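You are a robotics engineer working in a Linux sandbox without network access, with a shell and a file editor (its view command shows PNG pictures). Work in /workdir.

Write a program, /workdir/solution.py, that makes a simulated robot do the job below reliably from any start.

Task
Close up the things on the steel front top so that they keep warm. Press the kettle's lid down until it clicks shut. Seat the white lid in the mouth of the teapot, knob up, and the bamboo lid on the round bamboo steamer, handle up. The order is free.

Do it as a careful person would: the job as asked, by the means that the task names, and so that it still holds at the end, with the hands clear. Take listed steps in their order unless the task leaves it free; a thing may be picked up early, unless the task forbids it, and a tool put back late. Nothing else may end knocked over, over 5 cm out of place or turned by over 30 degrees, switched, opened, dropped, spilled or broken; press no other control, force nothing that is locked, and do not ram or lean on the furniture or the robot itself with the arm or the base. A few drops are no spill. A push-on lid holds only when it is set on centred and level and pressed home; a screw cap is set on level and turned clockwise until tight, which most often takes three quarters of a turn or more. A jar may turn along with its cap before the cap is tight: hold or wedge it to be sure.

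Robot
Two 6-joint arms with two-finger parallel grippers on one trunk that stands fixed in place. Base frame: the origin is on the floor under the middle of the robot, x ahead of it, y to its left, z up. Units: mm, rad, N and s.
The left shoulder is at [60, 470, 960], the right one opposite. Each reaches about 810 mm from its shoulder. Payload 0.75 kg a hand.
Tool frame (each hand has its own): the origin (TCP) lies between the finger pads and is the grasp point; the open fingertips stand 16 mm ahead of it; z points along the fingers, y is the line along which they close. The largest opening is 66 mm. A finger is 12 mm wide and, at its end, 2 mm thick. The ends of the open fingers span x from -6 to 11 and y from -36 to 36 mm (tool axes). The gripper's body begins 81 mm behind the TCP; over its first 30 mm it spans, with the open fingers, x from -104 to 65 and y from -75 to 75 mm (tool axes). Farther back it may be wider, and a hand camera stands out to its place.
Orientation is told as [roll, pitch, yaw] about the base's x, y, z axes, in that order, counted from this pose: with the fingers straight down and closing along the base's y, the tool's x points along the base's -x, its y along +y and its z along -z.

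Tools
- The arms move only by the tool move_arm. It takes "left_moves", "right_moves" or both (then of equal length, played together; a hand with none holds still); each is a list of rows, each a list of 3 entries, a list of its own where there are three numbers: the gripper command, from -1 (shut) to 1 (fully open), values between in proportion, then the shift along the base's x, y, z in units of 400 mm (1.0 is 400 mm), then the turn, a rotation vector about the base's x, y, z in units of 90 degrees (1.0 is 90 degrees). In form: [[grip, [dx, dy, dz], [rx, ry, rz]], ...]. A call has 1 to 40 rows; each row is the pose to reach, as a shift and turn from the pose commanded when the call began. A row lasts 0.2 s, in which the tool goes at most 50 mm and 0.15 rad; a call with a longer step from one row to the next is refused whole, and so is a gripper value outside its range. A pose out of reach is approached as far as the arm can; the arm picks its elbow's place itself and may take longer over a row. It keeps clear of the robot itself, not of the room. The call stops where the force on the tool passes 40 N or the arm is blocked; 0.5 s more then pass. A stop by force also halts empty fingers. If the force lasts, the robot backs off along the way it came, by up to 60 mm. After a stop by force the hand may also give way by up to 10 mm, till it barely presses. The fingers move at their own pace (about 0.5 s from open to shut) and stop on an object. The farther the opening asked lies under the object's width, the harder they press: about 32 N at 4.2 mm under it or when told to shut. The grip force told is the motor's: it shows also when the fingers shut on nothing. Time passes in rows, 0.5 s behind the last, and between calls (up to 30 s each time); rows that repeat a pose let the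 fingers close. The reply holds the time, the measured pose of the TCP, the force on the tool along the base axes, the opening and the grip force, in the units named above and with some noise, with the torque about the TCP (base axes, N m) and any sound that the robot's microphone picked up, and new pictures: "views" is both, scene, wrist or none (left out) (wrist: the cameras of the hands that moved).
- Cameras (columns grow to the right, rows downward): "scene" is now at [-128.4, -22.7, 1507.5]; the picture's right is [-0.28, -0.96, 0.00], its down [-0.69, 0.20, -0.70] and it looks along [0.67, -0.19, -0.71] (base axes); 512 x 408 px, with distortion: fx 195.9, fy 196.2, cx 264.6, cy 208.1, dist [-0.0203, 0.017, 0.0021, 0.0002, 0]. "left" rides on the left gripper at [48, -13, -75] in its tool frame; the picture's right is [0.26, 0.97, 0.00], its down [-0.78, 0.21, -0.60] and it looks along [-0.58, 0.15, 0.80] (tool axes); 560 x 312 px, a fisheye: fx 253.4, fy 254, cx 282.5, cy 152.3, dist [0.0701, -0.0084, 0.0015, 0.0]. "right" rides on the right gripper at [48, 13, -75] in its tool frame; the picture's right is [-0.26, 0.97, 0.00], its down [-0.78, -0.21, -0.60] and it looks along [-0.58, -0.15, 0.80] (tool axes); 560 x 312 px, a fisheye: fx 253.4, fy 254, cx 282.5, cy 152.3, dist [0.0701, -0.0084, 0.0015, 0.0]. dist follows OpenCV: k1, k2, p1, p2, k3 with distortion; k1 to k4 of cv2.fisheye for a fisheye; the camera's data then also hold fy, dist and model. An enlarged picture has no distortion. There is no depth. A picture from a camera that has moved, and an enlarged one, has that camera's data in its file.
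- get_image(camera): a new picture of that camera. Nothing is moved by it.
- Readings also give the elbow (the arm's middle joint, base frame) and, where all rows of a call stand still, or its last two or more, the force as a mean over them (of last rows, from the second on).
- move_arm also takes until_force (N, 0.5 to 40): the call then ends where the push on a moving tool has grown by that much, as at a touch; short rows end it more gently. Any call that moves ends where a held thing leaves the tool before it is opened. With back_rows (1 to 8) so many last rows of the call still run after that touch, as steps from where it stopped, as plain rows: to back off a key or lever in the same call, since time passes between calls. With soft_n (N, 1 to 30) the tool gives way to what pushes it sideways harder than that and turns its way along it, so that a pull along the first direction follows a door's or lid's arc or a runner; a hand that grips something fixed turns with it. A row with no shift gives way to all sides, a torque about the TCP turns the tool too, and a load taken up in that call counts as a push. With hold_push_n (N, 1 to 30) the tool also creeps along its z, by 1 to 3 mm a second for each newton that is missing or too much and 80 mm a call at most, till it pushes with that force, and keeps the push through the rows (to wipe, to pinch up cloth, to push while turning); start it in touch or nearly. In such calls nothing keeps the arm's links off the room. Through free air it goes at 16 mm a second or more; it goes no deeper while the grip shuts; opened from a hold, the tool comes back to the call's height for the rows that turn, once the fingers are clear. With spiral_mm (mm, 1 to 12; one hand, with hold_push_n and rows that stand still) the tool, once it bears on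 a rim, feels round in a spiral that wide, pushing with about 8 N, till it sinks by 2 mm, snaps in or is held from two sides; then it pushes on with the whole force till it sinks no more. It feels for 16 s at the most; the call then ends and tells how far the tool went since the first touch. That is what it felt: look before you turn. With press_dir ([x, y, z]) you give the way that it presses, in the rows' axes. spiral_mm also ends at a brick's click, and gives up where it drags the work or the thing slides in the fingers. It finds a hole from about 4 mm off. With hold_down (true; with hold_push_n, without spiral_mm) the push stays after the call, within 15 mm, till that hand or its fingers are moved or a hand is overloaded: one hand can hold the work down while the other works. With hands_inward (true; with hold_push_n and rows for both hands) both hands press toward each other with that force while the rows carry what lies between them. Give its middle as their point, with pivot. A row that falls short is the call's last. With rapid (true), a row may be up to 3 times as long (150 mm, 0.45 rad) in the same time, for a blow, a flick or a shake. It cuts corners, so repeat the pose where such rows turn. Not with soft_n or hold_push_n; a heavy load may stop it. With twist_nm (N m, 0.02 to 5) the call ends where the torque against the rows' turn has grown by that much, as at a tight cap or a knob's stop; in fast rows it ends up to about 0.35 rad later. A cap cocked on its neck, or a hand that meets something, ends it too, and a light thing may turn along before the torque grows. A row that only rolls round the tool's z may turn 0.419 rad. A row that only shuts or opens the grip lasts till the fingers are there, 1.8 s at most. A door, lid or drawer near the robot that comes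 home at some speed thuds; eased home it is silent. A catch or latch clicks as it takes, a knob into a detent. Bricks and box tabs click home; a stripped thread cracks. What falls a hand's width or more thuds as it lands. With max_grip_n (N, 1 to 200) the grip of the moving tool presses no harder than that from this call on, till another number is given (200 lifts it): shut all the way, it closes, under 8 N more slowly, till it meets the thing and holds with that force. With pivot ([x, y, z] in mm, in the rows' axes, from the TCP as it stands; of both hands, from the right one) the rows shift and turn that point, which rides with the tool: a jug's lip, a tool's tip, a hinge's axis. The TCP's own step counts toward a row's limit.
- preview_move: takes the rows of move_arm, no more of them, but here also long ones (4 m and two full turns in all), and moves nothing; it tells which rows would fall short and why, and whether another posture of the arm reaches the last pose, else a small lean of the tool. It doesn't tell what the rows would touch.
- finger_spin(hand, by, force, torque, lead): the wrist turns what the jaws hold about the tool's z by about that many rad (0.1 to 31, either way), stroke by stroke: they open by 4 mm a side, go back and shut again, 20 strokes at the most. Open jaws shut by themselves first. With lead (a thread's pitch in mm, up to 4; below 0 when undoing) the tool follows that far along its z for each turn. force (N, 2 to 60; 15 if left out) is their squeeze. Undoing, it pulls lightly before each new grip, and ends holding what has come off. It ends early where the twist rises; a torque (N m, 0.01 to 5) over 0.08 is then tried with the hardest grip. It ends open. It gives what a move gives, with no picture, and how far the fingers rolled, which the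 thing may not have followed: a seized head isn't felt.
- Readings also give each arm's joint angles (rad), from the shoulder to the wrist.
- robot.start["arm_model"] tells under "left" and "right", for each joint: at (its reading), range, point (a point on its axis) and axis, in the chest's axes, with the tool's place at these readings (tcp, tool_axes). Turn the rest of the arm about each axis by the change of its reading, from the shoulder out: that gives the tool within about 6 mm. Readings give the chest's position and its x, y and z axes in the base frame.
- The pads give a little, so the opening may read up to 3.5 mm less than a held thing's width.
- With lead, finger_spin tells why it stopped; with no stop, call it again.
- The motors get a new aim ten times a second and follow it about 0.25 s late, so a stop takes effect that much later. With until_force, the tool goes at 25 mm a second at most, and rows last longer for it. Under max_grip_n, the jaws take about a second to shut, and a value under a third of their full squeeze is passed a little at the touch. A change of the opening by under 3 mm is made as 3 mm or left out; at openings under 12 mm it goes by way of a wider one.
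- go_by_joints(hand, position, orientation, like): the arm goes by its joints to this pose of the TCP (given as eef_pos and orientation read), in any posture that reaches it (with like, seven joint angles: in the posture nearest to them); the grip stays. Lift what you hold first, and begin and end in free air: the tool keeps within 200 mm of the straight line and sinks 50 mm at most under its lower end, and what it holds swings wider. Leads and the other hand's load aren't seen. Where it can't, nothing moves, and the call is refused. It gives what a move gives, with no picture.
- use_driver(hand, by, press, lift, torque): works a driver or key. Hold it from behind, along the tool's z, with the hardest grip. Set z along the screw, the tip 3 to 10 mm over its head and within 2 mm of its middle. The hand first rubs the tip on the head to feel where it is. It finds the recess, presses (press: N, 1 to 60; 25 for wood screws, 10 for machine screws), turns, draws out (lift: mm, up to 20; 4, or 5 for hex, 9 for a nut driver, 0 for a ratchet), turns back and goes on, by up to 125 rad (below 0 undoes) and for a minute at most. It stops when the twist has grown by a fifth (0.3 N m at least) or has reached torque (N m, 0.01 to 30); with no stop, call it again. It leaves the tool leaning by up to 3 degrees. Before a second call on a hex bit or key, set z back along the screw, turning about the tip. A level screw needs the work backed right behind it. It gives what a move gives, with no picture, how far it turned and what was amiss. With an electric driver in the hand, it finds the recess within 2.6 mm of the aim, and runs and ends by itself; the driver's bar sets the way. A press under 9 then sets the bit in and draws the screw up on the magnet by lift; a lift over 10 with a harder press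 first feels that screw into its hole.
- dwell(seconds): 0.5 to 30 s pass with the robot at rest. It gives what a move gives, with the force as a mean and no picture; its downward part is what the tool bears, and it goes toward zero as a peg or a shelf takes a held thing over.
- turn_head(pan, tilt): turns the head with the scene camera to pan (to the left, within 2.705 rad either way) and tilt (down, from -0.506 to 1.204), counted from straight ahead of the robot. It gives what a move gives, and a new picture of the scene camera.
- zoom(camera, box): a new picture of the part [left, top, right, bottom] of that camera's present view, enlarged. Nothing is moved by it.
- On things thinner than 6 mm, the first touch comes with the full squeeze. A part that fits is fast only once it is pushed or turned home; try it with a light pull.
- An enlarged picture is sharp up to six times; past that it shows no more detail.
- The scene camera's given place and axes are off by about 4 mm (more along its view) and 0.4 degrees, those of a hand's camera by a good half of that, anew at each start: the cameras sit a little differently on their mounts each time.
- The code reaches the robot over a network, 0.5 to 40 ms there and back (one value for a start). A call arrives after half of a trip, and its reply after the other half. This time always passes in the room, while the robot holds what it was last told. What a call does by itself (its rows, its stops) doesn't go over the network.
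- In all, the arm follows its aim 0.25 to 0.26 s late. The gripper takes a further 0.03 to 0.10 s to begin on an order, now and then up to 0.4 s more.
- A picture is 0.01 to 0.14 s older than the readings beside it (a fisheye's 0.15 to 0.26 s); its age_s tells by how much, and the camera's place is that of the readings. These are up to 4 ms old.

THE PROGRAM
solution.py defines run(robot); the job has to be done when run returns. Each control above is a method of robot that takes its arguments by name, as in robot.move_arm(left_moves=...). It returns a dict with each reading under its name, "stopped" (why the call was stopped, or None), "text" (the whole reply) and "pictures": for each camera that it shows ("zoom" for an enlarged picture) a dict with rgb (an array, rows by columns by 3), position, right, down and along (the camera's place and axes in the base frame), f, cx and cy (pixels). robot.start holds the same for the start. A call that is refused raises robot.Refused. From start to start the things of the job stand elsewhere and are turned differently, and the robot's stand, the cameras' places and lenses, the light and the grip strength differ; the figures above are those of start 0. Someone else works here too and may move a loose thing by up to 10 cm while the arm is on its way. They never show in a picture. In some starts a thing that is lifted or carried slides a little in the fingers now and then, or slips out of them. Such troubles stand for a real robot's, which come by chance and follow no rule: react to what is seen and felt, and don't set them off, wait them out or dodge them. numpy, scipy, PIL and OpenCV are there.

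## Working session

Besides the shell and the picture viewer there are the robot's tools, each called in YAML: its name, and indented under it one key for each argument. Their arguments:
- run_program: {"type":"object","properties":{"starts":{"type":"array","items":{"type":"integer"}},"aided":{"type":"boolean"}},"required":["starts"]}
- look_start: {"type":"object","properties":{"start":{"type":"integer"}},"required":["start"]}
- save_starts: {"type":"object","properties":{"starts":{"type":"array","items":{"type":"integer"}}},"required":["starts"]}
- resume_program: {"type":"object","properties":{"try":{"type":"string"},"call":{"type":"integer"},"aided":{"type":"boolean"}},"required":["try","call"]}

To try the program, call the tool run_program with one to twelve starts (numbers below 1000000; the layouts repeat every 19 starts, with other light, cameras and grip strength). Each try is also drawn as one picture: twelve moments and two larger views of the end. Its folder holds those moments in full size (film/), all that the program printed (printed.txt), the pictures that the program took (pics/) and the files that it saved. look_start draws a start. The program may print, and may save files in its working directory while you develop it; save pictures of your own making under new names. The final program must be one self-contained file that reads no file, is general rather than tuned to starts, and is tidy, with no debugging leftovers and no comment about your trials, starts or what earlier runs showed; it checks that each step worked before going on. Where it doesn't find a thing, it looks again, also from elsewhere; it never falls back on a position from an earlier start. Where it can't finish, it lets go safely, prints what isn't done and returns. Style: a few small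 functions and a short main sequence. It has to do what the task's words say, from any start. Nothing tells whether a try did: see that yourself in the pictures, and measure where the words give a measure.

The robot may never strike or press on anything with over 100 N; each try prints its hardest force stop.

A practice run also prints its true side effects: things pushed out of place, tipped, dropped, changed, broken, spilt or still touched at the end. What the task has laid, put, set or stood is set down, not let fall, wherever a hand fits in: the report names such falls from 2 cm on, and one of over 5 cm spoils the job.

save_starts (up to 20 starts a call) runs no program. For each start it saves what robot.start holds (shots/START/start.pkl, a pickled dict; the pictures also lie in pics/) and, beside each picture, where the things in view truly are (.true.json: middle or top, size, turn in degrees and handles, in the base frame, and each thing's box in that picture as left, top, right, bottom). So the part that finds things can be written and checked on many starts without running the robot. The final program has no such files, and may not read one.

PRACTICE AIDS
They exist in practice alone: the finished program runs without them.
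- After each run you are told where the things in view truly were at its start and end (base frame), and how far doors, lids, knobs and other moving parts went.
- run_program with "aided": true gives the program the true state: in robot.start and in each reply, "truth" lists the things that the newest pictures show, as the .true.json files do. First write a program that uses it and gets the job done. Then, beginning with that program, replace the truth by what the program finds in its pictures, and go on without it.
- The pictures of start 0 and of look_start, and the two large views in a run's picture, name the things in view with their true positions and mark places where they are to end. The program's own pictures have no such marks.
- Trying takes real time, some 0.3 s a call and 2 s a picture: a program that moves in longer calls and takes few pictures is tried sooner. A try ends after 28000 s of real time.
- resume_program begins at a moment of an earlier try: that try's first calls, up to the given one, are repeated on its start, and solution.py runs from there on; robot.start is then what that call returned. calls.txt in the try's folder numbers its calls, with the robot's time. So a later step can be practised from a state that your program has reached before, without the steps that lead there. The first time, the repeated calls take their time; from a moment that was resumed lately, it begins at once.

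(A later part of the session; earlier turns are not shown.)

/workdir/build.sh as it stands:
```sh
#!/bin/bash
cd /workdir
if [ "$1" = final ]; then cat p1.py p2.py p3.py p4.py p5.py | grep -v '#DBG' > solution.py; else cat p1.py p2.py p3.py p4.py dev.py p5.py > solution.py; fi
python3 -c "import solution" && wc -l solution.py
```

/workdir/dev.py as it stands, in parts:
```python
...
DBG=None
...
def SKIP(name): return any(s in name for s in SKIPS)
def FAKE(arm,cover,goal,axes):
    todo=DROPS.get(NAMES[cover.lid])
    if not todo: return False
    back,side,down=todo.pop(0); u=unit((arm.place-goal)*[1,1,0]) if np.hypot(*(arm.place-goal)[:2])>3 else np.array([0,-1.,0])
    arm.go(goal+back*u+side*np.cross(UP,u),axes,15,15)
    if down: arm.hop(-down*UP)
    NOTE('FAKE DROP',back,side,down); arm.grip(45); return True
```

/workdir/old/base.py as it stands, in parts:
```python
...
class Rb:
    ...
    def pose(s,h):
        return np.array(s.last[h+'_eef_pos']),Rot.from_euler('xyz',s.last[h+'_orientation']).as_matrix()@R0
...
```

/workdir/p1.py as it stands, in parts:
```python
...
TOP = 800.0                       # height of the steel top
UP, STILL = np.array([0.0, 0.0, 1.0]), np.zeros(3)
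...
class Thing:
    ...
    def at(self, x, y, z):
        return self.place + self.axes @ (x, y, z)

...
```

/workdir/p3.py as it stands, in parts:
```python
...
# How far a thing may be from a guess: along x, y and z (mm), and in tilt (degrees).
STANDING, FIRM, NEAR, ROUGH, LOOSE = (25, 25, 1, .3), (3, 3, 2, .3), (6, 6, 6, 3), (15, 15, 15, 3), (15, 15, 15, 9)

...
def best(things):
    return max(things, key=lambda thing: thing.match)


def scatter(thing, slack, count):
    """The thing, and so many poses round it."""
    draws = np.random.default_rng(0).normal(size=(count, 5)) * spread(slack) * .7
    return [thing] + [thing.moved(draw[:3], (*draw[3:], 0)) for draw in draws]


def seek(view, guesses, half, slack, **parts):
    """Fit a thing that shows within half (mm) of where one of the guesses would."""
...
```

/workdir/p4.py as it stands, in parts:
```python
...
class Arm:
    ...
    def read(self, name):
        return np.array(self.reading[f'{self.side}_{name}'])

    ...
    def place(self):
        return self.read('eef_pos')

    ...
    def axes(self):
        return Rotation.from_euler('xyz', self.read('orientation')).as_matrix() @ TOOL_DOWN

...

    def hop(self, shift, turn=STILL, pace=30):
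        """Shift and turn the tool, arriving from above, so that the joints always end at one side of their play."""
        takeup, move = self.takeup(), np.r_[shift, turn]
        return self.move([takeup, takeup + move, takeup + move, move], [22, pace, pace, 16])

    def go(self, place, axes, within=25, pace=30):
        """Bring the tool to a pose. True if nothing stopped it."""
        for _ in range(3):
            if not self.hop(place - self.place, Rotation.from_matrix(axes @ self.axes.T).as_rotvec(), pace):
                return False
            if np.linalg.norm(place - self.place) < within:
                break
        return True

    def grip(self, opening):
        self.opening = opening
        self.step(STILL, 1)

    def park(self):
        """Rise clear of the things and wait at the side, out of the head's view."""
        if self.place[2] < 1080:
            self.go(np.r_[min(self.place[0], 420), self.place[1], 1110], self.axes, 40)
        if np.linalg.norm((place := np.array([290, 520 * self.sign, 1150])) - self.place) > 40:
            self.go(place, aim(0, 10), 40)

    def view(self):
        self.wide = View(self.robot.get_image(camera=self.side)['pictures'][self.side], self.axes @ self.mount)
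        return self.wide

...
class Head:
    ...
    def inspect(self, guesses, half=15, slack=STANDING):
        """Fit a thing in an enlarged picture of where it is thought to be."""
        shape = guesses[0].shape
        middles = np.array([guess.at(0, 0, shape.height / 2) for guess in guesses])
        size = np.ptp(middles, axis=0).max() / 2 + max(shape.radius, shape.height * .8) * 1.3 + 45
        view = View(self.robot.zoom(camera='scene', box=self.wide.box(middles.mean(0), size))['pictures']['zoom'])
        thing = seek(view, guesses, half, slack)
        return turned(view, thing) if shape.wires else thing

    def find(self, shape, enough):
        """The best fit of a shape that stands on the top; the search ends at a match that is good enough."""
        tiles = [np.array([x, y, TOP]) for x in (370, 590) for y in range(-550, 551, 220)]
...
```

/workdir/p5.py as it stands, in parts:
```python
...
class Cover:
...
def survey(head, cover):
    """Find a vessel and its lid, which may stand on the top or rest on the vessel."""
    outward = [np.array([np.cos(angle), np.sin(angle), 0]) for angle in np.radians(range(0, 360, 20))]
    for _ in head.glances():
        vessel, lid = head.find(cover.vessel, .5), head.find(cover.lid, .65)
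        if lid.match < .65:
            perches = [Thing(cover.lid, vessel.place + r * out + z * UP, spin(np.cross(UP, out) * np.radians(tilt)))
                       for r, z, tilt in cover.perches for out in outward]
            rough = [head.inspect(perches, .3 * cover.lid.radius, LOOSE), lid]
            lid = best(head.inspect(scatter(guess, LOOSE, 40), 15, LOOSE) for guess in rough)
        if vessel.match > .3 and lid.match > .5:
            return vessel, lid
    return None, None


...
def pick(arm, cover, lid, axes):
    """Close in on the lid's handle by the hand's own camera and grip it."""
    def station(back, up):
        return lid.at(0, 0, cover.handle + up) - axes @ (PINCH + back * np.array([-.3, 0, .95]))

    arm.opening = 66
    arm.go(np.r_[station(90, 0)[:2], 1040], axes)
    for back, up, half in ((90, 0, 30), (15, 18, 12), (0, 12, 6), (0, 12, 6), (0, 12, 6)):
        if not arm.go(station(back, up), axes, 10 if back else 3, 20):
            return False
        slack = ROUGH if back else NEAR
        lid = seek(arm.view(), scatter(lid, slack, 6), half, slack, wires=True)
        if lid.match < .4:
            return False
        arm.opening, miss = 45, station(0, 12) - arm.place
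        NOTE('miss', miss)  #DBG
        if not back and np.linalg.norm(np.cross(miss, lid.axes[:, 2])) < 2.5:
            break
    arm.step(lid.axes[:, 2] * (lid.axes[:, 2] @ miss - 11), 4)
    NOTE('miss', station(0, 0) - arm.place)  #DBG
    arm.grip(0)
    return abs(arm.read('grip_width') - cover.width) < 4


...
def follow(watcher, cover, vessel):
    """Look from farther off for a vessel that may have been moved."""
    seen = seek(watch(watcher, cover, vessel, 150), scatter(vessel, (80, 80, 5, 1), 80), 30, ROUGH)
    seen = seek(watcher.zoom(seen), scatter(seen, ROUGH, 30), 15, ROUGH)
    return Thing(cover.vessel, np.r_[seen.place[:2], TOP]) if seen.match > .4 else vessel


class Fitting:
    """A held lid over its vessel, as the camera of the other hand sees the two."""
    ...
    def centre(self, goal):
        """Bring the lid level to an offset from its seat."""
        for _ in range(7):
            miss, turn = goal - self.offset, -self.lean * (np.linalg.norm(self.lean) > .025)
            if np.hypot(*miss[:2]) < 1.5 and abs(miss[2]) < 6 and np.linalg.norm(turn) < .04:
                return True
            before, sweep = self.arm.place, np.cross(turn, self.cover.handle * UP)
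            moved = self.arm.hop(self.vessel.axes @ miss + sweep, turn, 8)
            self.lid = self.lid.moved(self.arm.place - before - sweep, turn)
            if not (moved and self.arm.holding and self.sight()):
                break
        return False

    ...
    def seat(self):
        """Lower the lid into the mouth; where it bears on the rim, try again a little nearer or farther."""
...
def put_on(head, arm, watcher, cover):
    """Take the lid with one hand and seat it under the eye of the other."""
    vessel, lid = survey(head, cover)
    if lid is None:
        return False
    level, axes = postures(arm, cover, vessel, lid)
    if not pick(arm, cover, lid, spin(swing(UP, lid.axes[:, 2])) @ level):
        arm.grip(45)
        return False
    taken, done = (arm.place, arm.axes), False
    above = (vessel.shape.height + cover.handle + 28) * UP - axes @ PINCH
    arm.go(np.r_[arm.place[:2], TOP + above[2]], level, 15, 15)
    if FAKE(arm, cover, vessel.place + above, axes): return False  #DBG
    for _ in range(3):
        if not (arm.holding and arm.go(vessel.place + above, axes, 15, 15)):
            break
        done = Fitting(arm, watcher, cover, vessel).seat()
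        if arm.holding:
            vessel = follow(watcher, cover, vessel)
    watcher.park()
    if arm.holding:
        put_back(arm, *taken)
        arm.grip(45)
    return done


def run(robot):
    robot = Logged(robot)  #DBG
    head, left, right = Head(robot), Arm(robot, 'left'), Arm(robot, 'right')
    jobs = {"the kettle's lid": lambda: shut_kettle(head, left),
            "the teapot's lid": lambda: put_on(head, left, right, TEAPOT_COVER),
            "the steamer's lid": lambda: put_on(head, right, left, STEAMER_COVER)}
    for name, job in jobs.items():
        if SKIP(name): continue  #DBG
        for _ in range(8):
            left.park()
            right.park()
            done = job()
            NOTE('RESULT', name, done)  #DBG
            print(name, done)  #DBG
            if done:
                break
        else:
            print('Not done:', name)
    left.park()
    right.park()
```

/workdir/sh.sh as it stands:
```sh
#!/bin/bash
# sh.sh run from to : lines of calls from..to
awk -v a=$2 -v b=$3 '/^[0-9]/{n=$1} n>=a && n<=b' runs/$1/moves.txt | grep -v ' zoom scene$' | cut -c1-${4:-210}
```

```bash
cd /workdir && ./sh.sh 013_start1 13 125 170 | grep -v "turned\| zoom \(left\|right\)$\|get_ \(left\|right\)$" | cut -c1-170 | head -190
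```

```text
   # c013 teapot [591.9  82.9 800.3] lean [0.1 0. ] m0.50 off guess [-3.1 -2.1  0.3]
   # c014 teapot lid [446.6  65.7 800.2] lean [-0.1  0.1] m0.39 off guess [1.6 0.7 0.2]
   # c015 teapot lid [ 552.2 -108.   800. ] lean [-0. -0.] m0.28 off guess [-12.8  -8.   -0. ]
   # c016 teapot lid [668.9  -3.6 800.1] lean [-0. -0.] m0.21 off guess [ 18.9 -13.6   0.1]
   # c017 teapot lid [628.  222.9 800. ] lean [ 0. -0.] m0.18 off guess [ 3.  -2.1  0. ]
   # c018 teapot lid [591.7  78.7 911.4] lean [3.3 4.2] m0.49 off guess [-3.2 -4.2 -1.9]
   # c019 teapot lid [608.2  86.4 894.2] lean [ 7.  -0.2] m0.44 off guess [ 16.5   7.7 -17.2]
   # c020 teapot lid [433.9  64.8 816.4] lean [-0.4  0.1] m0.94 off guess [-12.7  -0.9  16.2]
21 move L n25 d[ 60.8 -434.5 -107.9] -> [ 349.3 85.8 1043.5] [ 1 -48 -15] F[-1 -2 7] w66.0
22 move L n18 d[ 4. 0.5 -144.3] -> [354.2 91.1 895.6] [ 1 -46 -15] F[-4 9 4] w66.0
   # c023 teapot lid [441.2  69.8 802.2] lean [-1.3 -0.5] m0.75 off guess [  7.3   5.1 -14.2]
   # miss [ 83.3 -20.9 -38.1]
24 move L n14 d[ 70.2 -17.5 -25.5] -> [425.7 68.8 871.8] [ 0 -47 -15] F[1 0 6] w44.9
   # c025 teapot lid [441.1  70.8 800.9] lean [-1.2 -0.7] m0.81 off guess [-0.1  1.  -1.2]
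   # miss [ 11.9   2.1 -15.5]
26 move L n12 d[ 11.9 2.1 -15.5] -> [437.8 71.5 857.8] [ 0 -46 -15] F[ 2 -2 6] w44.9
   # c027 teapot lid [441.4  70.8 800.4] lean [-1.4 -0.5] m0.79 off guess [ 0.2  0.  -0.6]
   # miss [-0.2 -0.4 -2.1]
28 move L n7 d[ 0.3 0.1 -13.1] -> [437.4 71.9 843.9] [ 0 -46 -15] F[ 0 -1 6] w44.9
   # miss [ 0.5 -0.7 -0.2]
29 move [teapot lid [445, 74, 820]/0] L n4 d[0. 0. 0.] -> [437.4 71.8 843.6] [ 0 -46 -15] F[-4 8 6] w18.7
30 move [teapot lid [445, 73, 950]/2] L n21 d[ 0. 0. 146.8] -> [438. 71.4 974.3] [ 1 -45 -16] F[ 8 -12 0] w18.7
31 move [teapot lid [445, 73, 981]/1] L n13 d[-0.6 0.4 16.1] -> [ 436.5 72.2 1005.4] [ -1 -47 -14] F[ 1 -2 6] w18.7
32 move [teapot lid [444, 73, 965]/1] L n13 d[ 0.9 -0.4 -15. ] -> [436.9 72.1 988.8] [ -1 -46 -15] F[-4 6 2] w18.7
33 move [teapot lid [590, 84, 965]/1] L n21 d[144.5 10.9 1.9] -> [582.3 83.5 989.3] [ 0 -46 -15] F[ 4 -2 6] w18.7
34 move [teapot lid [590, 85, 951]/0] L n12 d[ -0. -0. -15.] -> [582.1 83.7 975.1] [ 0 -46 -15] F[ 3 -1 6] w18.7
   # FAKE DROP 8 0 15
35 move [teapot lid [590, 88, 930]/7] L n4 d[0. 0. 0.] -> [582.2 83.9 975.1] [ 0 -46 -15] F[ 2 -2 2] w44.5
   # RESULT the teapot's lid False
36 move L n19 d[-162.2 0. 134.9] -> [ 420.3 80.9 1102.5] [ 1 -45 -16] F[ 5 -10 7] w44.5
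37 move L n27 d[-130.3 439.1 47.5] -> [ 292.3 521.1 1158.5] [ -1 -10 0] F[10 4 11] w44.5
38 turn pan=-0.1 tilt=0.8
   # c039 teapot [591.9  82.7 800.3] lean [ 0.1 -0. ] m0.35 off guess [-13.1   2.7   0.3]
   # c040 teapot [ 516.8 -174.7  800. ] lean [0. 0.] m0.22 off guess [ 1.8 -4.7  0. ]
   # c041 teapot [ 456.5 -161.4  799.9] lean [-0. -0.] m0.23 off guess [-8.5  3.6 -0.1]
   # c042 teapot [ 469.6 -364.   800. ] lean [-0. -0.] m0.26 off guess [-5.4  1.  -0. ]
   # c043 teapot lid [ 552.3 -107.9  800. ] lean [-0. -0.] m0.28 off guess [-12.7  -7.9  -0. ]
   # c044 teapot lid [668.2  -2.1 800.1] lean [-0. -0.] m0.23 off guess [ 13.2 -12.1   0.1]
   # c045 teapot lid [622.6 225.6 800. ] lean [ 0. -0.] m0.17 off guess [-7.4 -4.4 -0. ]
   # c046 teapot lid [583.9  81.7 800. ] lean [ 0. -0.] m0.20 off guess [-1.1 -3.3  0. ]
   # c047 teapot lid [576.   76.6 927.5] lean [-0.9  6. ] m0.57 off guess [-18.9  -6.1  14.2]
   # c048 teapot lid [573.3  76.5 930.1] lean [-0.7  5.6] m0.58 off guess [-2.8 -0.1  2.6]
   # c049 teapot lid [ 538.8 -106.9  806.6] lean [-2.6 -8.9] m0.34 off guess [-13.5   1.    6.6]
50 move L n25 d[ 200. -415.2 -118.5] -> [ 486.4 106.8 1036.1] [ -7 -48 -9] F[-11 12 -3] w65.6
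51 move L n13 d[ 5.9 -0.9 -26.1] -> [ 495.7 105.8 1015. ] [ -9 -48 -9] F[-4 4 2] w65.6
   # c052 teapot lid [599.   80.3 958.2] lean [0.3 3.6] m0.23 off guess [25.7  3.8 28.1]
53 move L n4 d[0. 0. 0.] -> [ 495.7 105.8 1014.5] [ -8 -48 -9] F[-1 1 3] w44.5
   # RESULT the teapot's lid False
54 move L n16 d[-75.7 0. 95.5] -> [ 420.2 105.7 1112.1] [ -8 -49 -9] F[ 1 -1 8] w44.5
55 move L n26 d[-130.2 414.3 37.9] -> [ 292.4 519.6 1146.9] [-1 -9 0] F[6 4 4] w44.5
56 turn pan=-0.1 tilt=0.8
   # c057 teapot [591.9  82.6 800.4] lean [ 0.1 -0. ] m0.36 off guess [-13.1   2.6   0.4]
   # c058 teapot [ 516.8 -174.7  800. ] lean [0. 0.] m0.22 off guess [ 1.8 -4.7  0. ]
   # c059 teapot [ 456.5 -161.3  800. ] lean [-0. -0.] m0.23 off guess [-8.5  3.7 -0. ]
   # c060 teapot [ 465.9 -376.9  799.9] lean [0. 0.] m0.25 off guess [ -4.1 -16.9  -0.1]
   # c061 teapot lid [ 552.2 -108.   800. ] lean [-0. -0.] m0.28 off guess [-12.8  -8.   -0. ]
   # c062 teapot lid [668.9  -3.4 800.1] lean [-0.1 -0. ] m0.21 off guess [ 18.9 -13.4   0.1]
   # c063 teapot lid [584.   81.6 800. ] lean [0. 0.] m0.20 off guess [-1.  -3.4  0. ]
   # c064 teapot lid [621.9 226.  800. ] lean [-0. -0.] m0.19 off guess [-8.1 -4.  -0. ]
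   # c065 teapot lid [573.3  76.6 930. ] lean [-0.7  5.3] m0.57 off guess [-21.7  -6.   16.5]
   # c066 teapot lid [573.8  76.6 929.6] lean [-0.8  5.5] m0.59 off guess [ 0.5  0.  -0.3]
   # c067 teapot lid [ 539.  -106.8  806.4] lean [-2.6 -8.9] m0.35 off guess [-13.2   1.2   6.4]
68 move L n24 d[ 200.3 -413.6 -106.9] -> [ 487.5 106.5 1036.5] [ -6 -48 -10] F[-12 11 -2] w65.6
69 move L n13 d[ 5.2 -0.5 -27.1] -> [ 495.5 106.8 1016.2] [ -9 -48 -8] F[ 1 -2 7] w65.6
   # c070 teapot lid [605.9  76.9 956.6] lean [-1.4  4.8] m0.24 off guess [32.1  0.3 27. ]
71 move L n4 d[0. 0. 0.] -> [ 495.5 106.5 1014.7] [ -8 -49 -9] F[ 0 -1 5] w44.5
   # RESULT the teapot's lid False
72 move L n16 d[-75.5 0. 95.3] -> [ 419.9 104.5 1108. ] [ -9 -48 -9] F[ 2 -4 6] w44.5
73 move L n26 d[-129.9 415.5 42. ] -> [ 293. 521.3 1150.6] [-1 -9 0] F[10 5 10] w44.5
74 turn pan=-0.1 tilt=0.8
   # c075 teapot [591.9  82.6 800.4] lean [ 0.1 -0. ] m0.37 off guess [-13.1   2.6   0.4]
   # c076 teapot [ 516.8 -174.7  800. ] lean [0. 0.] m0.22 off guess [ 1.8 -4.7  0. ]
   # c077 teapot [ 456.5 -161.4  800. ] lean [-0. -0.] m0.23 off guess [-8.5  3.6 -0. ]
   # c078 teapot [ 472.4 -365.3  800. ] lean [ 0. -0.] m0.27 off guess [ 2.4 -5.3 -0. ]
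   # c079 teapot lid [ 552.1 -108.   800. ] lean [-0. -0.] m0.26 off guess [-12.9  -8.   -0. ]
   # c080 teapot lid [622.5 225.9 800. ] lean [-0. -0.] m0.17 off guess [-7.5 -4.1 -0. ]
   # c081 teapot lid [668.3  -2.3 800.1] lean [-0.  -0.1] m0.23 off guess [ 13.3 -12.3   0.1]
   # c082 teapot lid [584.   81.7 800. ] lean [ 0. -0.] m0.20 off guess [-1.  -3.3  0. ]
   # c083 teapot lid [573.9  76.6 929.4] lean [-0.8  5.5] m0.58 off guess [-21.  -6.  16.]
   # c084 teapot lid [574.4  76.6 929.1] lean [-0.8  5.6] m0.58 off guess [ 0.5  0.  -0.2]
   # c085 teapot lid [ 538.7 -106.9  806.8] lean [-2.6 -8.9] m0.34 off guess [-13.5   1.1   6.8]
86 move L n25 d[ 200.2 -415.2 -110.6] -> [ 487.2 106.5 1036.4] [ -7 -48 -10] F[-12 10 -2] w65.6
87 move L n13 d[ 6. -0.4 -27.6] -> [ 496.4 106.7 1013.9] [ -8 -48 -8] F[-1 0 6] w65.6
   # c088 teapot lid [601.   79.5 956.4] lean [-0.2  3.9] m0.25 off guess [26.6  2.9 27.3]
89 move L n4 d[0. 0. 0.] -> [ 496.5 106.6 1012.9] [ -8 -48 -9] F[-2 1 5] w44.5
   # RESULT the teapot's lid False
90 move L n16 d[-76.5 0. 97.1] -> [ 420.6 104.6 1109.7] [ -8 -48 -9] F[ 2 -4 7] w44.5
91 move L n26 d[-130.6 415.4 40.3] -> [ 291.4 520.8 1149.3] [-1 -9 0] F[ 9 5 11] w44.5
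92 turn pan=-0.1 tilt=0.8
   # c093 teapot [592.   82.4 800.4] lean [ 0.1 -0.1] m0.40 off guess [-8.   2.4  0.4]
   # c094 teapot [ 516.8 -174.7  800. ] lean [0. 0.] m0.22 off guess [ 1.8 -4.7  0. ]
   # c095 teapot [ 456.6 -161.4  800. ] lean [-0.  0.] m0.24 off guess [-8.4  3.6 -0. ]
   # c096 teapot [ 472.4 -365.2  800. ] lean [ 0. -0.] m0.27 off guess [ 2.4 -5.2 -0. ]
   # c097 teapot lid [ 552.3 -108.   800. ] lean [-0.1 -0. ] m0.28 off guess [-12.7  -8.   -0. ]
   # c098 teapot lid [668.9  -3.5 800.1] lean [-0.1 -0. ] m0.22 off guess [ 18.9 -13.5   0.1]
   # c099 teapot lid [622.9 225.3 800. ] lean [-0. -0.] m0.17 off guess [-2.1  0.3 -0. ]
   # c100 teapot lid [584.   81.7 800. ] lean [0. 0.] m0.20 off guess [-1.  -3.3  0. ]
   # c101 teapot lid [579.3  76.8 924.9] lean [-1.2  6.1] m0.55 off guess [-15.8  -5.6  11.5]
   # c102 teapot lid [572.4  76.6 930.9] lean [-0.7  5.3] m0.57 off guess [-6.9 -0.3  6. ]
   # c103 teapot lid [ 539.1 -106.9  806.3] lean [-2.6 -8.9] m0.35 off guess [-13.2   1.1   6.4]
104 move L n24 d[ 200. -415.3 -109.3] -> [ 485.8 106.2 1037.1] [ -6 -48 -10] F[-13 12 -2] w65.6
105 move L n13 d[ 5.6 -0.7 -26.1] -> [ 495.5 106.1 1016.1] [ -8 -48 -9] F[ 1 -1 7] w65.6
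   # c106 teapot lid [604.4  77.6 956.7] lean [-0.9  3.9] m0.25 off guess [32.1  1.  25.8]
107 move L n4 d[0. 0. 0.] -> [ 494.6 105.2 1015.8] [ -8 -48 -9] F[0 2 3] w44.5
   # RESULT the teapot's lid False
108 move L n16 d[-74.6 0. 94.2] -> [ 420.5 105. 1109. ] [ -8 -48 -9] F[ 2 -3 8] w44.5
109 move L n26 d[-130.5 415. 41. ] -> [ 291.9 519.9 1149. ] [-1 -9 0] F[7 4 6] w44.5
110 turn pan=-0.1 tilt=0.8
   # c111 teapot [591.9  82.7 800.3] lean [ 0.1 -0. ] m0.36 off guess [-13.1   2.7   0.3]
   # c112 teapot [ 516.8 -174.6  800. ] lean [0. 0.] m0.23 off guess [ 1.8 -4.6  0. ]
   # c113 teapot [ 471.4 -364.7  800. ] lean [ 0.1 -0. ] m0.27 off guess [ 1.4 -4.7  0. ]
   # c114 teapot [ 456.4 -161.2  799.9] lean [-0.  0.] m0.24 off guess [-8.6  3.8 -0.1]
   # c115 teapot lid [ 552.1 -108.1  800. ] lean [-0.  0.] m0.27 off guess [-12.9  -8.1  -0. ]
   # c116 teapot lid [622.8 225.6 800. ] lean [ 0. -0.] m0.17 off guess [-7.2 -4.4 -0. ]
   # c117 teapot lid [668.8  -3.5 800.1] lean [-0.1 -0. ] m0.22 off guess [ 18.8 -13.5   0.1]
   # c118 teapot lid [584.   81.6 800. ] lean [0. 0.] m0.20 off guess [-1.  -3.4  0. ]
   # c119 teapot lid [573.5  76.6 929.7] lean [-0.8  5.4] m0.59 off guess [-21.4  -6.1  16.4]
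   # c120 teapot lid [579.1  76.6 925.2] lean [-1.1  6.5] m0.55 off guess [ 5.6  0.  -4.6]
   # c121 teapot lid [ 538.2 -106.9  807.2] lean [-2.6 -8.7] m0.35 off guess [-13.9   1.1   7.3]
122 move L n24 d[ 205.7 -412.6 -109. ] -> [ 491.3 108.1 1036.9] [ -8 -48 -9] F[-12 11 -2] w65.6
123 move L n13 d[ 6.3 -0.8 -32.9] -> [ 501.7 107.7 1009.5] [-10 -49 -8] F[0 1 5] w65.6
   # c124 teapot lid [591.3  43.4 946.7] lean [-0.1  3.6] m0.28 off guess [ 12.2 -33.2  21.6]
125 move L n4 d[0. 0. 0.] -> [ 500.7 106.4 1009.2] [-10 -49 -8] F[0 2 4] w44.5
   # RESULT the teapot's lid False
```

```bash
cd /workdir && python3 - <<'E'
s=open('p3.py').read()
s=s.replace("STANDING, FIRM, NEAR, ROUGH, LOOSE = (25, 25, 1, .3),","STANDING, FIRM, NEAR, ROUGH, LOOSE = (25, 25, 8, .5),")
open('p3.py','w').write(s)
s=open('p4.py').read()
s=s.replace('''        thing = seek(view, guesses, half, slack)
        return turned''','''        thing = seek(view, guesses, half, slack)
        height = min(guesses, key=lambda guess: np.linalg.norm(guess.place - thing.place)).place[2]
        ray = thing.at(0, 0, shape.height / 2) - view.eye
        thing.place += ray * (height - thing.place[2]) / ray[2]     # the height is surer than the distance seen
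        return turned''')
a=s.index('    def hop('); b=s.index('    def grip(')
s=s[:a]+'''    def way(self, place, axes):
        """The shift and turn that lead to a pose."""
        return np.r_[place - self.place, Rotation.from_matrix(axes @ self.axes.T).as_rotvec()]

    def hop(self, shift, turn=STILL, pace=30, via=0):
        """Shift and turn the tool, arriving from above, so that the joints always end at one side of their play."""
        takeup, move = self.takeup(), np.r_[shift, turn]
        return self.move([takeup + via, takeup + move, takeup + move, move], [22, pace, pace, 16])

    def go(self, place, axes, within=25, pace=30, via=0):
        """Bring the tool to a pose. True if nothing stopped it."""
        for _ in range(3):
            if not self.hop(*np.split(self.way(place, axes), 2), pace, via):
                return False
            if np.linalg.norm(place - self.place) < within:
                break
            via = 0
        return True

'''+s[b:]
open('p4.py','w').write(s)
s=open('p5.py').read()
s=s.replace('''            rough = [head.inspect(perches, .3 * cover.lid.radius, LOOSE), lid]
            lid = best(head.inspect(scatter(guess, LOOSE, 40), 15, LOOSE) for guess in rough)
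''','''            perched = head.inspect(perches, .3 * cover.lid.radius, LOOSE)
            lid = best([head.inspect([perched], 8, LOOSE), head.inspect(scatter(lid, LOOSE, 40), 15, LOOSE)])
''')
s=s.replace('''    for back, up, half in ((90, 0, 30), (15, 18, 12), (0, 12, 6), (0, 12, 6), (0, 12, 6)):
        if not arm.go(station(back, up), axes, 10 if back else 3, 20):
            return False
        slack = ROUGH if back else NEAR
        lid = seek(arm.view(), scatter(lid, slack, 6), half, slack, wires=True)
''','''    for back, up, slack in [(90, 0, ROUGH), (15, 18, NEAR)] + [(0, 12, NEAR)] * 3:
        if not arm.go(station(back, up), axes, 10 if back else 3, 20):
            return False
        lid = seek(arm.view(), scatter(lid, slack, slack[0] * 2), slack[0] * 1.5, slack, wires=True)
''')
s=s.replace("np.hypot(*miss[:2]) < 1.5 and abs(miss[2]) < 6","np.hypot(*miss[:2]) < 1.8 and abs(miss[2]) < 6")
s=s.replace('''    arm.go(np.r_[arm.place[:2], TOP + above[2]], level, 15, 15)
    if FAKE(arm, cover, vessel.place + above, axes): return False  #DBG
    for _ in range(3):
        if not (arm.holding and arm.go(vessel.place + above, axes, 15, 15)):
            break
        done = Fitting(arm, watcher, cover, vessel).seat()
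        if arm.holding:
            vessel = follow(watcher, cover, vessel)
''','''    for _ in range(3):
        lift = arm.way(np.r_[arm.place[:2], TOP + above[2]], level)
        if FAKE(arm, cover, vessel.place + above, axes, lift): return False  #DBG
        if not (arm.go(vessel.place + above, axes, 15, 20, lift) and arm.holding):
            break
        done = Fitting(arm, watcher, cover, vessel).seat()
        if not arm.holding:
            break
        vessel, level = follow(watcher, cover, vessel), axes
''')
s=s.replace("for _ in range(8):\n            left.park()","for _ in range(10):\n            left.park()")
open('p5.py','w').write(s)
s=open('dev.py').read()
s=s.replace("def FAKE(arm,cover,goal,axes):","def FAKE(arm,cover,goal,axes,lift):").replace("axes,15,15)\n    if down","axes,15,20,lift)\n    if not arm.holding: todo.insert(0,(back,side,down)); return True\n    if down")
import re
s=re.sub(r"DROPS=\{.*\}\n","DROPS={'teapot lid':[(8,0,15),(30,5,0),(60,0,0),(130,0,0)],'steamer lid':[(150,0,0),(105,10,0),(200,0,0)]}\n",s)
open('dev.py','w').write(s)
E
./build.sh; grep -n "DROPS\|lift" dev.py
```

```text
701 solution.py
42:DROPS={'teapot lid':[(8,0,15),(30,5,0),(60,0,0),(130,0,0)],'steamer lid':[(150,0,0),(105,10,0),(200,0,0)]}
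45:def FAKE(arm,cover,goal,axes,lift):
46:    todo=DROPS.get(NAMES[cover.lid])
49:    arm.go(goal+back*u+side*np.cross(UP,u),axes,15,20,lift)
```

run_program:
  starts: [1,5,9]
  aided: true

```text
start 1: the program ran to its end; ended at 516 s after 227 calls; force stops 0; side effects: none; picture: runs/014_start1/film.png
truly, at the start (base frame, mm): kettle lid middle [561.0, 257.0, 1056.0], turned to 81.8 degrees (shut 0.0, open 82.0); teapot lid middle [445.0, 73.0, 820.0], turned -53.0 degrees; teapot middle [590.0, 94.0, 859.0], turned -90.0 degrees; steamer lid middle [500.0, -401.0, 826.0], turned -141.0 degrees; bamboo steamer middle [510.0, -140.0, 836.0], turned -90.0 degrees
truly, at the end (base frame, mm): kettle lid middle [563.0, 307.0, 999.0], turned to -0.0 degrees (shut 0.0, open 82.0); teapot lid middle [593.0, 88.0, 929.0], turned 59.0 degrees; teapot middle [591.0, 93.0, 859.0], turned -92.0 degrees; steamer lid middle [510.0, -132.0, 889.0], turned -142.0 degrees; bamboo steamer middle [510.0, -137.0, 836.0], turned -90.0 degrees
truly, parts that move: kettle lid turns from 0 (shut) to 82 (open) degrees: 81.8 at the start, -0 to 81.8 on the way, -0 at the end; kettle switch turns from 0 (shut) to 14 (open) degrees: 0 at the start, 0 to 0.4 on the way, 0 at the end
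the kettle's lid True
the teapot's lid False
the teapot's lid False
the teapot's lid False
the teapot's lid False
the teapot's lid True
the steamer's lid False
the steamer's lid False
the steamer's lid False
the steamer's lid True

start 5: the program ran to its end; ended at 542 s after 355 calls; force stops 0; side effects: teapot lid was not pressed home; picture: runs/014_start5/film.png
truly, at the start (base frame, mm): kettle lid middle [511.0, 207.0, 1056.0], turned to 81.8 degrees (shut 0.0, open 82.0); teapot lid middle [389.0, -9.0, 820.0], turned 99.0 degrees; teapot middle [540.0, 44.0, 859.0], turned -90.0 degrees; steamer lid middle [459.0, -414.0, 826.0], turned 6.0 degrees; bamboo steamer middle [460.0, -190.0, 836.0], turned -90.0 degrees
truly, at the end (base frame, mm): kettle lid middle [511.0, 257.0, 999.0], turned to -0.0 degrees (shut 0.0, open 82.0); teapot lid middle [543.0, 43.0, 931.0], turned 96.0 degrees; teapot middle [540.0, 44.0, 859.0], turned -90.0 degrees; steamer lid middle [464.0, -188.0, 889.0], turned 37.0 degrees; bamboo steamer middle [462.0, -186.0, 836.0], turned -90.0 degrees
truly, parts that move: kettle lid turns from 0 (shut) to 82 (open) degrees: 81.8 at the start, -0 to 81.8 on the way, -0 at the end; kettle switch turns from 0 (shut) to 14 (open) degrees: 0 at the start, 0 to 0 on the way, 0 at the end
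the kettle's lid True
the teapot's lid False
the teapot's lid False
the teapot's lid False
the teapot's lid False
the teapot's lid False
the teapot's lid False
the teapot's lid False
the teapot's lid False
the teapot's lid False
the teapot's lid False
Not done: the teapot's lid
the steamer's lid False
the steamer's lid False
the steamer's lid False
the steamer's lid True

start 9: the program ran to its end; ended at 652 s after 303 calls; force stops 0; side effects: teapot lid was dropped, not set down; teapot lid was not pressed home; picture: runs/014_start9/film.png
truly, at the start (base frame, mm): kettle lid middle [461.0, 307.0, 1056.0], turned to 81.8 degrees (shut 0.0, open 82.0); teapot lid middle [337.0, 148.0, 820.0], turned 121.0 degrees; teapot middle [490.0, 144.0, 859.0], turned -90.0 degrees; steamer lid middle [437.0, -321.0, 826.0], turned 83.0 degrees; bamboo steamer middle [410.0, -90.0, 836.0], turned -90.0 degrees; kettle switch middle [363.0, 305.0, 822.0], turned to 0.0 degrees (shut 0.0, open 14.0); kettle middle [460.0, 329.0, 898.0], turned -90.0 degrees
truly, at the end (base frame, mm): kettle lid middle [461.0, 357.0, 999.0], turned to -0.0 degrees (shut 0.0, open 82.0); teapot lid middle [400.0, 42.0, 844.0], turned 16.0 degrees; teapot middle [526.0, 142.0, 859.0], turned -88.0 degrees; steamer lid middle [408.0, -86.0, 889.0], turned 50.0 degrees; bamboo steamer middle [409.0, -88.0, 836.0], turned -90.0 degrees; kettle middle [460.0, 329.0, 898.0], turned -90.0 degrees; kettle switch middle [363.0, 305.0, 822.0], turned to 0.0 degrees (shut 0.0, open 14.0)
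truly, parts that move: kettle lid turns from 0 (shut) to 82 (open) degrees: 81.8 at the start, -0 to 81.8 on the way, -0 at the end; kettle switch turns from 0 (shut) to 14 (open) degrees: 0 at the start, 0 to 0 on the way, 0 at the end
the kettle's lid True
the teapot's lid False
the teapot's lid False
the teapot's lid False
the teapot's lid False
the teapot's lid False
the teapot's lid False
the teapot's lid False
the teapot's lid False
the teapot's lid False
the teapot's lid False
Not done: the teapot's lid
the steamer's lid False
the steamer's lid False
the steamer's lid False
the steamer's lid True
```

```bash
cd /workdir; ./sh.sh 014_start5 13 75 170 | grep -v "turned\| zoom \(left\|right\)$\|get_ \(left\|right\)$" | cut -c1-170 | head -120; grep "\[teapot\|RESULT\|FAKE" runs/014_start9/moves.txt | cut -c1-200 | head -70
```

```text
   # c013 teapot [535.7  44.  804. ] lean [-0.1  0. ] m0.68 off guess [-4.3 -1.   4. ]
   # c014 teapot lid [381.4  -5.5 811.3] lean [-0.2  0.1] m0.84 off guess [-13.6  -0.5  11.3]
15 move L n27 d[ 20.3 -505. -107.7] -> [ 309.3 13.1 1041.1] [ 1 -43 -15] F[-1 -3 6] w65.8
16 move L n18 d[ 3.6 2.1 -152.4] -> [313.5 21.2 883. ] [ 1 -42 -16] F[-3 11 3] w65.8
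   # c017 teapot lid [382.6 -11.5 800.8] lean [-0.5 -0.5] m0.70 off guess [-7.3 -6.1  0.8]
   # miss [ 66.6 -32.6 -26.7]
18 move L n15 d[ 54.1 -29.3 -13.2] -> [369.4 -11.5 874.4] [ -1 -42 -14] F[ 1 -3 5] w44.9
   # c019 teapot lid [383.8 -10.1 801.9] lean [-0.1 -0.8] m0.77 off guess [1.2 1.4 1.1]
   # miss [ 12.3   1.3 -17. ]
20 move L n13 d[ 12.3 1.3 -17. ] -> [381.4 -10.3 857.6] [ 0 -43 -15] F[ 2 -4 5] w44.9
   # c021 teapot lid [383.8 -10.1 801.1] lean [-0.3 -0.6] m0.74 off guess [ 0.  -0.  -0.7]
   # miss [ 0.1  0.2 -0.9]
22 move L n6 d[ 0.1 0.1 -11.9] -> [381.2 -10.8 845.8] [ 0 -43 -16] F[ 2 -4 5] w44.9
   # miss [ 0.3  0.8 -1.1]
23 move L n4 d[0. 0. 0.] -> [381.4 -10.7 845.3] [ 0 -43 -15] F[ 1 -4 5] w18.6
24 move [teapot lid [395, -12, 820]/0] L n25 d[148.9 52.9 145.2] -> [390.8 -18.2 986.1] [ -1 -43 -13] F[-4 11 -3] w0.0 ['stopped in row 8 (left hand): the held thing left
   # RESULT the teapot's lid False
25 move L n16 d[ 0. 0. 123.9] -> [ 394. -24.9 1097.4] [ 0 -42 -14] F[ 13 -29 10] w0.0
26 move L n30 d[-104. 544.9 52.6] -> [ 291.3 528.9 1171.8] [ -2 -11 1] F[ 9 4 12] w0.0
27 turn pan=-0.1 tilt=0.8
   # c028 teapot [535.7  44.  804.1] lean [-0.1 -0. ] m0.68 off guess [-4.3 -1.   4.1]
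   # c029 teapot lid [654.2  54.2 804.9] lean [-0. -0.] m0.37 off guess [-10.8  -0.8   4.9]
   # c030 teapot lid [387.5  -8.  811.3] lean [-0.2  0. ] m0.88 off guess [-12.5  -3.   11.3]
31 move L n27 d[ 27.8 -516.3 -131.8] -> [ 312.9 9.8 1043.2] [ 1 -43 -15] F[ 0 -3 6] w65.5
32 move L n18 d[ 6.2 2.8 -154.4] -> [320.4 18.2 885. ] [ 1 -41 -15] F[-4 16 3] w65.5
   # c033 teapot lid [388.6 -14.3 801. ] lean [-0.5 -0.4] m0.70 off guess [-7.4 -6.3  1. ]
   # miss [ 65.8 -32.3 -28.5]
34 move L n15 d[ 53.3 -29. -15. ] -> [376. -14.4 872.8] [ -1 -43 -14] F[ 2 -5 6] w45.4
   # c035 teapot lid [390.  -12.6 801.5] lean [-0.3 -0.8] m0.77 off guess [1.4 1.7 0.5]
   # miss [ 11.8   1.8 -15.8]
36 move L n12 d[ 11.8 1.8 -15.8] -> [386.7 -12.7 856.7] [ 0 -42 -15] F[ 0 -4 6] w45.4
   # c037 teapot lid [390.1 -12.4 801.1] lean [-0.6 -0.5] m0.79 off guess [ 0.   0.1 -0.4]
   # miss [ 0.8  0.4 -0.1]
38 move L n6 d[ 0.1 0.1 -11.1] -> [386.4 -12.6 845. ] [ 1 -42 -16] F[ 1 -3 6] w45.4
   # miss [ 1.2  0.4 -0.4]
39 move L n4 d[0. 0. 0.] -> [386.4 -12.8 844.5] [ 1 -42 -16] F[ 0 -3 5] w18.8
40 move [teapot lid [538, 40, 953]/2] L n26 d[144. 54.8 146. ] -> [532.2 40.5 978.2] [ 0 -41 -15] F[ 10 -12 4] w18.8
41 move [teapot lid [538, 41, 949]/1] L n12 d[ -0. -0. -15.] -> [531. 40.8 973.7] [ 0 -41 -15] F[ 3 -4 6] w18.8
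   # FAKE DROP 8 0 15
42 move [teapot lid [537, 40, 929]/0] L n4 d[0. 0. 0.] -> [531.5 41.3 973.9] [ 0 -42 -15] F[ 2 -2 2] w44.7
   # RESULT the teapot's lid False
43 move L n17 d[-111.5 0. 136.1] -> [ 421.7 37.4 1096.5] [ 1 -41 -16] F[ 10 -18 8] w44.7
44 move L n28 d[-131.7 482.6 53.5] -> [ 289.3 524.8 1165.5] [ -2 -10 1] F[10 5 12] w44.7
45 turn pan=-0.1 tilt=0.8
   # c046 teapot [533.9  43.8 805.9] lean [ 0.1 -0. ] m0.49 off guess [-11.1  -1.2   5.9]
   # c047 teapot [ 463.  -213.9  807.6] lean [ 0. -0.] m0.19 off guess [-2.  -3.9  7.6]
   # c048 teapot [643.6 317.1 801.5] lean [ 0.1 -0.1] m0.19 off guess [-1.4 -7.9  1.5]
   # c049 teapot [ 542.1 -388.8  801.2] lean [ 0.1 -0. ] m0.19 off guess [-2.9 -3.8  1.2]
   # c050 teapot lid [ 676.6 -551.   796.1] lean [-0.  -0.2] m0.17 off guess [ 1.6 -6.  -3.9]
   # c051 teapot lid [ 520.  -632.2  801.3] lean [-0.  0.] m0.14 off guess [5.  2.8 1.3]
   # c052 teapot lid [ 663.4 -461.6  802.1] lean [-0.2 -0. ] m0.18 off guess [-1.6 -1.6  2.1]
   # c053 teapot lid [530.9  43.4 800.4] lean [-0.  0.] m0.20 off guess [-4.1 -1.6  0.4]
   # c054 teapot lid [529.5  43.7 918.1] lean [-0.1  1. ] m0.57 off guess [-13.4  -0.7   5.1]
   # c055 teapot lid [530.   43.7 917.4] lean [0.  1.1] m0.58 off guess [-4.2 -0.3  3.4]
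   # c056 teapot lid [524.6  35.4 804.3] lean [4.  8.9] m0.24 off guess [-6.6 -8.   4.3]
57 move L n26 d[ 168. -458.5 -125.5] -> [ 452.5 66.2 1034. ] [ 0 -43 -15] F[-12 15 -4] w65.7
58 move L n13 d[ 4.8 0.1 -31.4] -> [ 460.6 65.7 1009.8] [ -2 -43 -13] F[ 1 -2 5] w65.7
   # c059 teapot lid [534.3  38.8 910.2] lean [-0.5 -0.6] m0.58 off guess [ 0.4 -5.2 -3.8]
   # miss [ 71.3 -26.8 -44. ]
60 move L n15 d[ 58.8 -23.4 -30.5] -> [518.5 42.7 977.7] [ -1 -42 -14] F[ 2 -4 7] w44.7
   # c061 teapot lid [534.8  40.3 910.4] lean [-1.5 -0.9] m0.49 off guess [0.4 1.5 0.1]
   # miss [ 13.   -2.5 -11.8]
62 move L n12 d[ 13. -2.5 -11.8] -> [532.6 40. 965.3] [ -1 -42 -14] F[ 4 -4 6] w44.7
   # c063 teapot lid [534.4  40.2 910.5] lean [-0.8 -0.9] m0.55 off guess [-0.4 -0.1  0.2]
   # miss [-0.9  0.1  0.8]
64 move L n6 d[ 0.1 0.2 -10.2] -> [532.3 40.1 954.6] [ -2 -42 -14] F[ 1 -1 5] w44.7
   # miss [-0.4  0.2 -0.5]
65 move L n4 d[0. 0. 0.] -> [532.4 39.2 954.3] [ -2 -42 -14] F[ 3 -5 7] w18.9
66 move [teapot lid [525, 22, 964]/1] L n15 d[-11.9 -19.3 36.2] -> [520. 21.3 989.6] [ 0 -42 -15] F[ 4 -5 6] w18.9
   # FAKE DROP 30 5 0
67 move [teapot lid [543, 43, 931]/59] L n4 d[0. 0. 0.] -> [519.8 21.3 988.8] [ 0 -42 -15] F[-2 3 4] w44.9
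   # RESULT the teapot's lid False
68 move L n17 d[-99.8 0. 121.2] -> [ 423.6 16.1 1096.1] [ 2 -41 -16] F[ 11 -20 9] w44.9
69 move L n29 d[-133.6 503.9 53.9] -> [ 289.7 524.1 1166.6] [ -2 -11 1] F[10 4 11] w44.9
70 turn pan=-0.1 tilt=0.8
   # c071 teapot [535.1  43.9 804.4] lean [-0.1  0. ] m0.57 off guess [-4.9 -1.1  4.4]
   # c072 teapot lid [655.5  50.4 804.3] lean [-0.1 -0. ] m0.28 off guess [-4.5 -4.6  4.3]
   # c073 teapot lid [ 520.9 -633.1  800.1] lean [0. 0.] m0.15 off guess [5.9 1.9 0.1]
   # c074 teapot lid [ 678.3 -551.9  794.7] lean [-0.  -0.2] m0.17 off guess [ 3.3 -6.9 -5.3]
   # c075 teapot lid [530.5  43.3 800.6] lean [-0.  0.] m0.20 off guess [-4.5 -1.7  0.6]
   # RESULT the kettle's lid True
25 move [teapot lid [336, 146, 820]/0] L n4 d[0. 0. 0.] -> [333.8 153.2 843.7] [ 0 -30 -15] F[ 2 -1 5] w18.5
26 move [teapot lid [484, 133, 962]/1] L n24 d[148.7 -17.5 147.1] -> [480.5 137.4 986. ] [ 0 -30 -15] F[ 4 -2 6] w18.5
27 move [teapot lid [483, 131, 948]/1] L n12 d[ -0. -0. -15.] -> [479.9 135.6 970.9] [ 0 -30 -14] F[1 0 5] w18.5
   # FAKE DROP 8 0 15
28 move [teapot lid [489, 136, 930]/13] L n4 d[0. 0. 0.] -> [479.4 134.9 970.6] [ 0 -30 -15] F[ 0 -1 4] w45.3
   # RESULT the teapot's lid False
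49 move [teapot lid [485, 158, 968]/1] [teapot [489, 143, 859]/0] L n13 d[-8.2 17.2 36.1] -> [481.8 163.1 991.4] [ 0 -30 -15] F[ 3 -1 7] w18.7
   # FAKE DROP 30 5 0
50 move [teapot lid [488, 143, 930]/12] L n4 d[0. 0. 0.] -> [481.6 163. 991.2] [ 0 -30 -15] F[-2 3 1] w44.7
   # RESULT the teapot's lid False
71 move [teapot lid [488, 142, 930]/15] L n4 d[0. 0. 0.] -> [485.8 141.3 953. ] [ 10 -23 -20] F[-1 2 6] w18.5
72 move [teapot lid [461, 184, 967]/4] L n15 d[-27.9 44.2 37.8] -> [457.3 187.6 991.2] [ 0 -30 -14] F[ 4 -1 6] w18.5
   # FAKE DROP 60 0 0
73 move [teapot lid [404, 55, 823]/4] [bamboo steamer [410, -91, 836]/0] L n4 d[0. 0. 0.] -> [457.1 187.5 990.9] [ 0 -30 -14] F[ 2 -1 5] w45.3
   # RESULT the teapot's lid False
74 move [teapot lid [404, 55, 820]/0] L n15 d[-37.1 0. 119.1] -> [ 421.5 185.2 1106.4] [ 0 -29 -15] F[ 5 -6 7] w45.3
87 move [teapot lid [403, 53, 820]/0] L n4 d[0. 0. 0.] -> [398.5 60.8 842.7] [ 0 -30 -15] F[0 0 6] w18.5
88 move [teapot lid [395, 48, 953]/1] L n18 d[ -9.7 -7.9 148.1] -> [388.8 53.2 975.2] [ 1 -29 -16] F[ 7 -14 2] w18.5
89 move [teapot lid [395, 47, 984]/2] L n12 d[-0. -0.3 15.6] -> [ 388.4 53.7 1005.7] [ -1 -31 -14] F[ 2 -3 6] w18.5
   # FAKE DROP 130 0 0
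90 move [teapot lid [407, 37, 845]/76] [bamboo steamer [410, -92, 836]/0] L n4 d[0. 0. 0.] -> [ 387.6 53.7 1004.6] [ -1 -31 -14] F[-2 6 2] w45.3
   # RESULT the teapot's lid False
105 move [teapot [490, 143, 859]/0] L n4 d[0. 0. 0.] -> [528.2 175.6 920. ] [ -1 -28 -14] F[-9 7 2] w44.9
   # RESULT the teapot's lid False
106 move [teapot [494, 143, 859]/0] L n19 d[-108.2 0. 190. ] -> [ 426.9 172.7 1099.5] [ 0 -27 -15] F[ 15 -14 9] w45.1
120 move [teapot [498, 142, 859]/0] L n4 d[0. 0. 0.] -> [534.3 176.4 921.4] [ -1 -28 -14] F[-6 4 3] w44.9
   # RESULT the teapot's lid False
121 move [teapot [500, 142, 859]/0] L n19 d[-114.3 0. 188.6] -> [ 427.5 171.7 1098.5] [ 0 -27 -15] F[ 13 -11 8] w44.9
133 move [teapot [502, 143, 859]/0] L n17 d[ 2.1 2.1 -119.3] -> [541.8 178.5 919.8] [ -1 -27 -14] F[-12 8 1] w65.8
135 move [teapot [503, 143, 859]/0] L n4 d[0. 0. 0.] -> [541.3 177.1 919.6] [ -1 -27 -14] F[-10 7 2] w44.7
   # RESULT the teapot's lid False
136 move [teapot [507, 142, 859]/0] L n19 d[-121.3 0. 190.4] -> [ 425.6 171.7 1099.2] [ 0 -26 -15] F[ 15 -13 9] w44.9
148 move [teapot [510, 144, 859]/0] L n17 d[ 6.2 0. -114.3] -> [552.3 177.3 928.4] [ -2 -28 -14] F[-16 12 4] w65.3
149 move [teapot [510, 144, 860]/0] L n12 d[-1.6 -3.3 -9.8] -> [555.3 172.3 930. ] [ -2 -29 -14] F[ 6 -3 16] w65.3
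150 move [teapot [511, 144, 860]/1] L n12 d[ -4.6 1.7 -11.4] -> [553.8 173.9 928.5] [ -1 -28 -14] F[ 2 0 19] w65.3
152 move [teapot [511, 143, 859]/0] L n4 d[0. 0. 0.] -> [547.9 173. 904.9] [ 0 -26 -15] F[ 2 -1 4] w45.3
   # RESULT the teapot's lid False
153 move [teapot [514, 143, 859]/0] L n20 d[-127.9 0. 205.1] -> [ 423.7 169.1 1095.6] [ 1 -24 -16] F[ 12 -10 4] w45.3
165 move [teapot [515, 143, 860]/1] L n17 d[ 2.7 4.4 -116.5] -> [558.2 179.9 928.7] [ -1 -28 -14] F[-16 11 5] w65.8
166 move [teapot [516, 142, 860]/1] L n12 d[ 0.1 -5.1 -10. ] -> [564.2 172.8 931.4] [ -2 -29 -14] F[ 6 -3 17] w65.6
167 move [teapot [516, 143, 860]/1] L n12 d[ -5.9 2. -12.7] -> [560.2 175.1 928.9] [ -2 -28 -14] F[ 5 0 21] w65.6
169 move [teapot [517, 143, 859]/0] L n4 d[0. 0. 0.] -> [552.5 173.4 901.1] [ -1 -26 -15] F[ 1 -2 4] w44.4
   # RESULT the teapot's lid False
170 move [teapot [520, 143, 859]/0] L n20 d[-132.5 0. 208.9] -> [ 425. 171.4 1097.1] [ 1 -24 -16] F[ 15 -14 9] w44.4
182 move [teapot [521, 142, 860]/1] L n17 d[ 4.4 0.6 -117.7] -> [566.1 175.2 929.5] [ -1 -28 -14] F[-14 9 5] w65.1
183 move [teapot [522, 142, 860]/1] L n12 d[ -1.4 -0.8 -10.9] -> [570. 176.5 931. ] [ -2 -29 -14] F[-7 7 15] w65.1
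186 move [teapot [523, 142, 859]/0] L n4 d[0. 0. 0.] -> [559.3 170.8 901.3] [ 0 -25 -16] F[ 1 -2 4] w45.1
   # RESULT the teapot's lid False
187 move [teapot [526, 142, 859]/0] L n20 d[-139.3 0. 208.7] -> [ 425.9 169.5 1093.3] [ 1 -24 -16] F[ 15 -14 9] w45.1
   # FAKE DROP 150 0 0
   # RESULT the steamer's lid False
   # FAKE DROP 105 10 0
   # RESULT the steamer's lid False
245 move [teapot lid [400, 39, 844]/77] [steamer lid [453, -246, 865]/29] [bamboo steamer [410, -89, 836]/0] R n4 d[0. 0. 0.] -> [ 460.7 -260.9 899. ] [ 29 -34 30] F[ 3 -1 8] w7.3
   # FAKE DROP 200 0 0
   # RESULT the steamer's lid False
282 move [teapot lid [400, 40, 844]/78] [steamer lid [408, -87, 891]/1] R n11 d[ -0. -0. -21.6] -> [410.9 -93.4 923.6] [ 0 -19 47] F[ 0 -3 10] w7.3
284 move [teapot lid [400, 40, 844]/77] [steamer lid [409, -87, 891]/1] L n14 d[-85.7 97.1 74.8] -> [ 157.7 202.6 1097.5] [ 0 -44 -58] F[0 0 6] w66.0
286 zoom [teapot lid [400, 40, 844]/76] [steamer lid [409, -87, 890]/1] left
287 move [teapot lid [400, 40, 844]/74] [steamer lid [411, -87, 919]/2] R n13 d[ 3.4 -0.1 33.2] -> [412.5 -93. 952. ] [ 0 -19 47] F[2 1 4] w7.3
297 move [teapot lid [400, 42, 844]/77] [steamer lid [408, -86, 889]/0] [bamboo steamer [409, -88, 836]/0] R n4 d[0. 0. 0.] -> [417.9 -98.3 921.9] [ 0 -21 47] F[ 0 -5 9] w39.6
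   # RESULT the steamer's lid True
```

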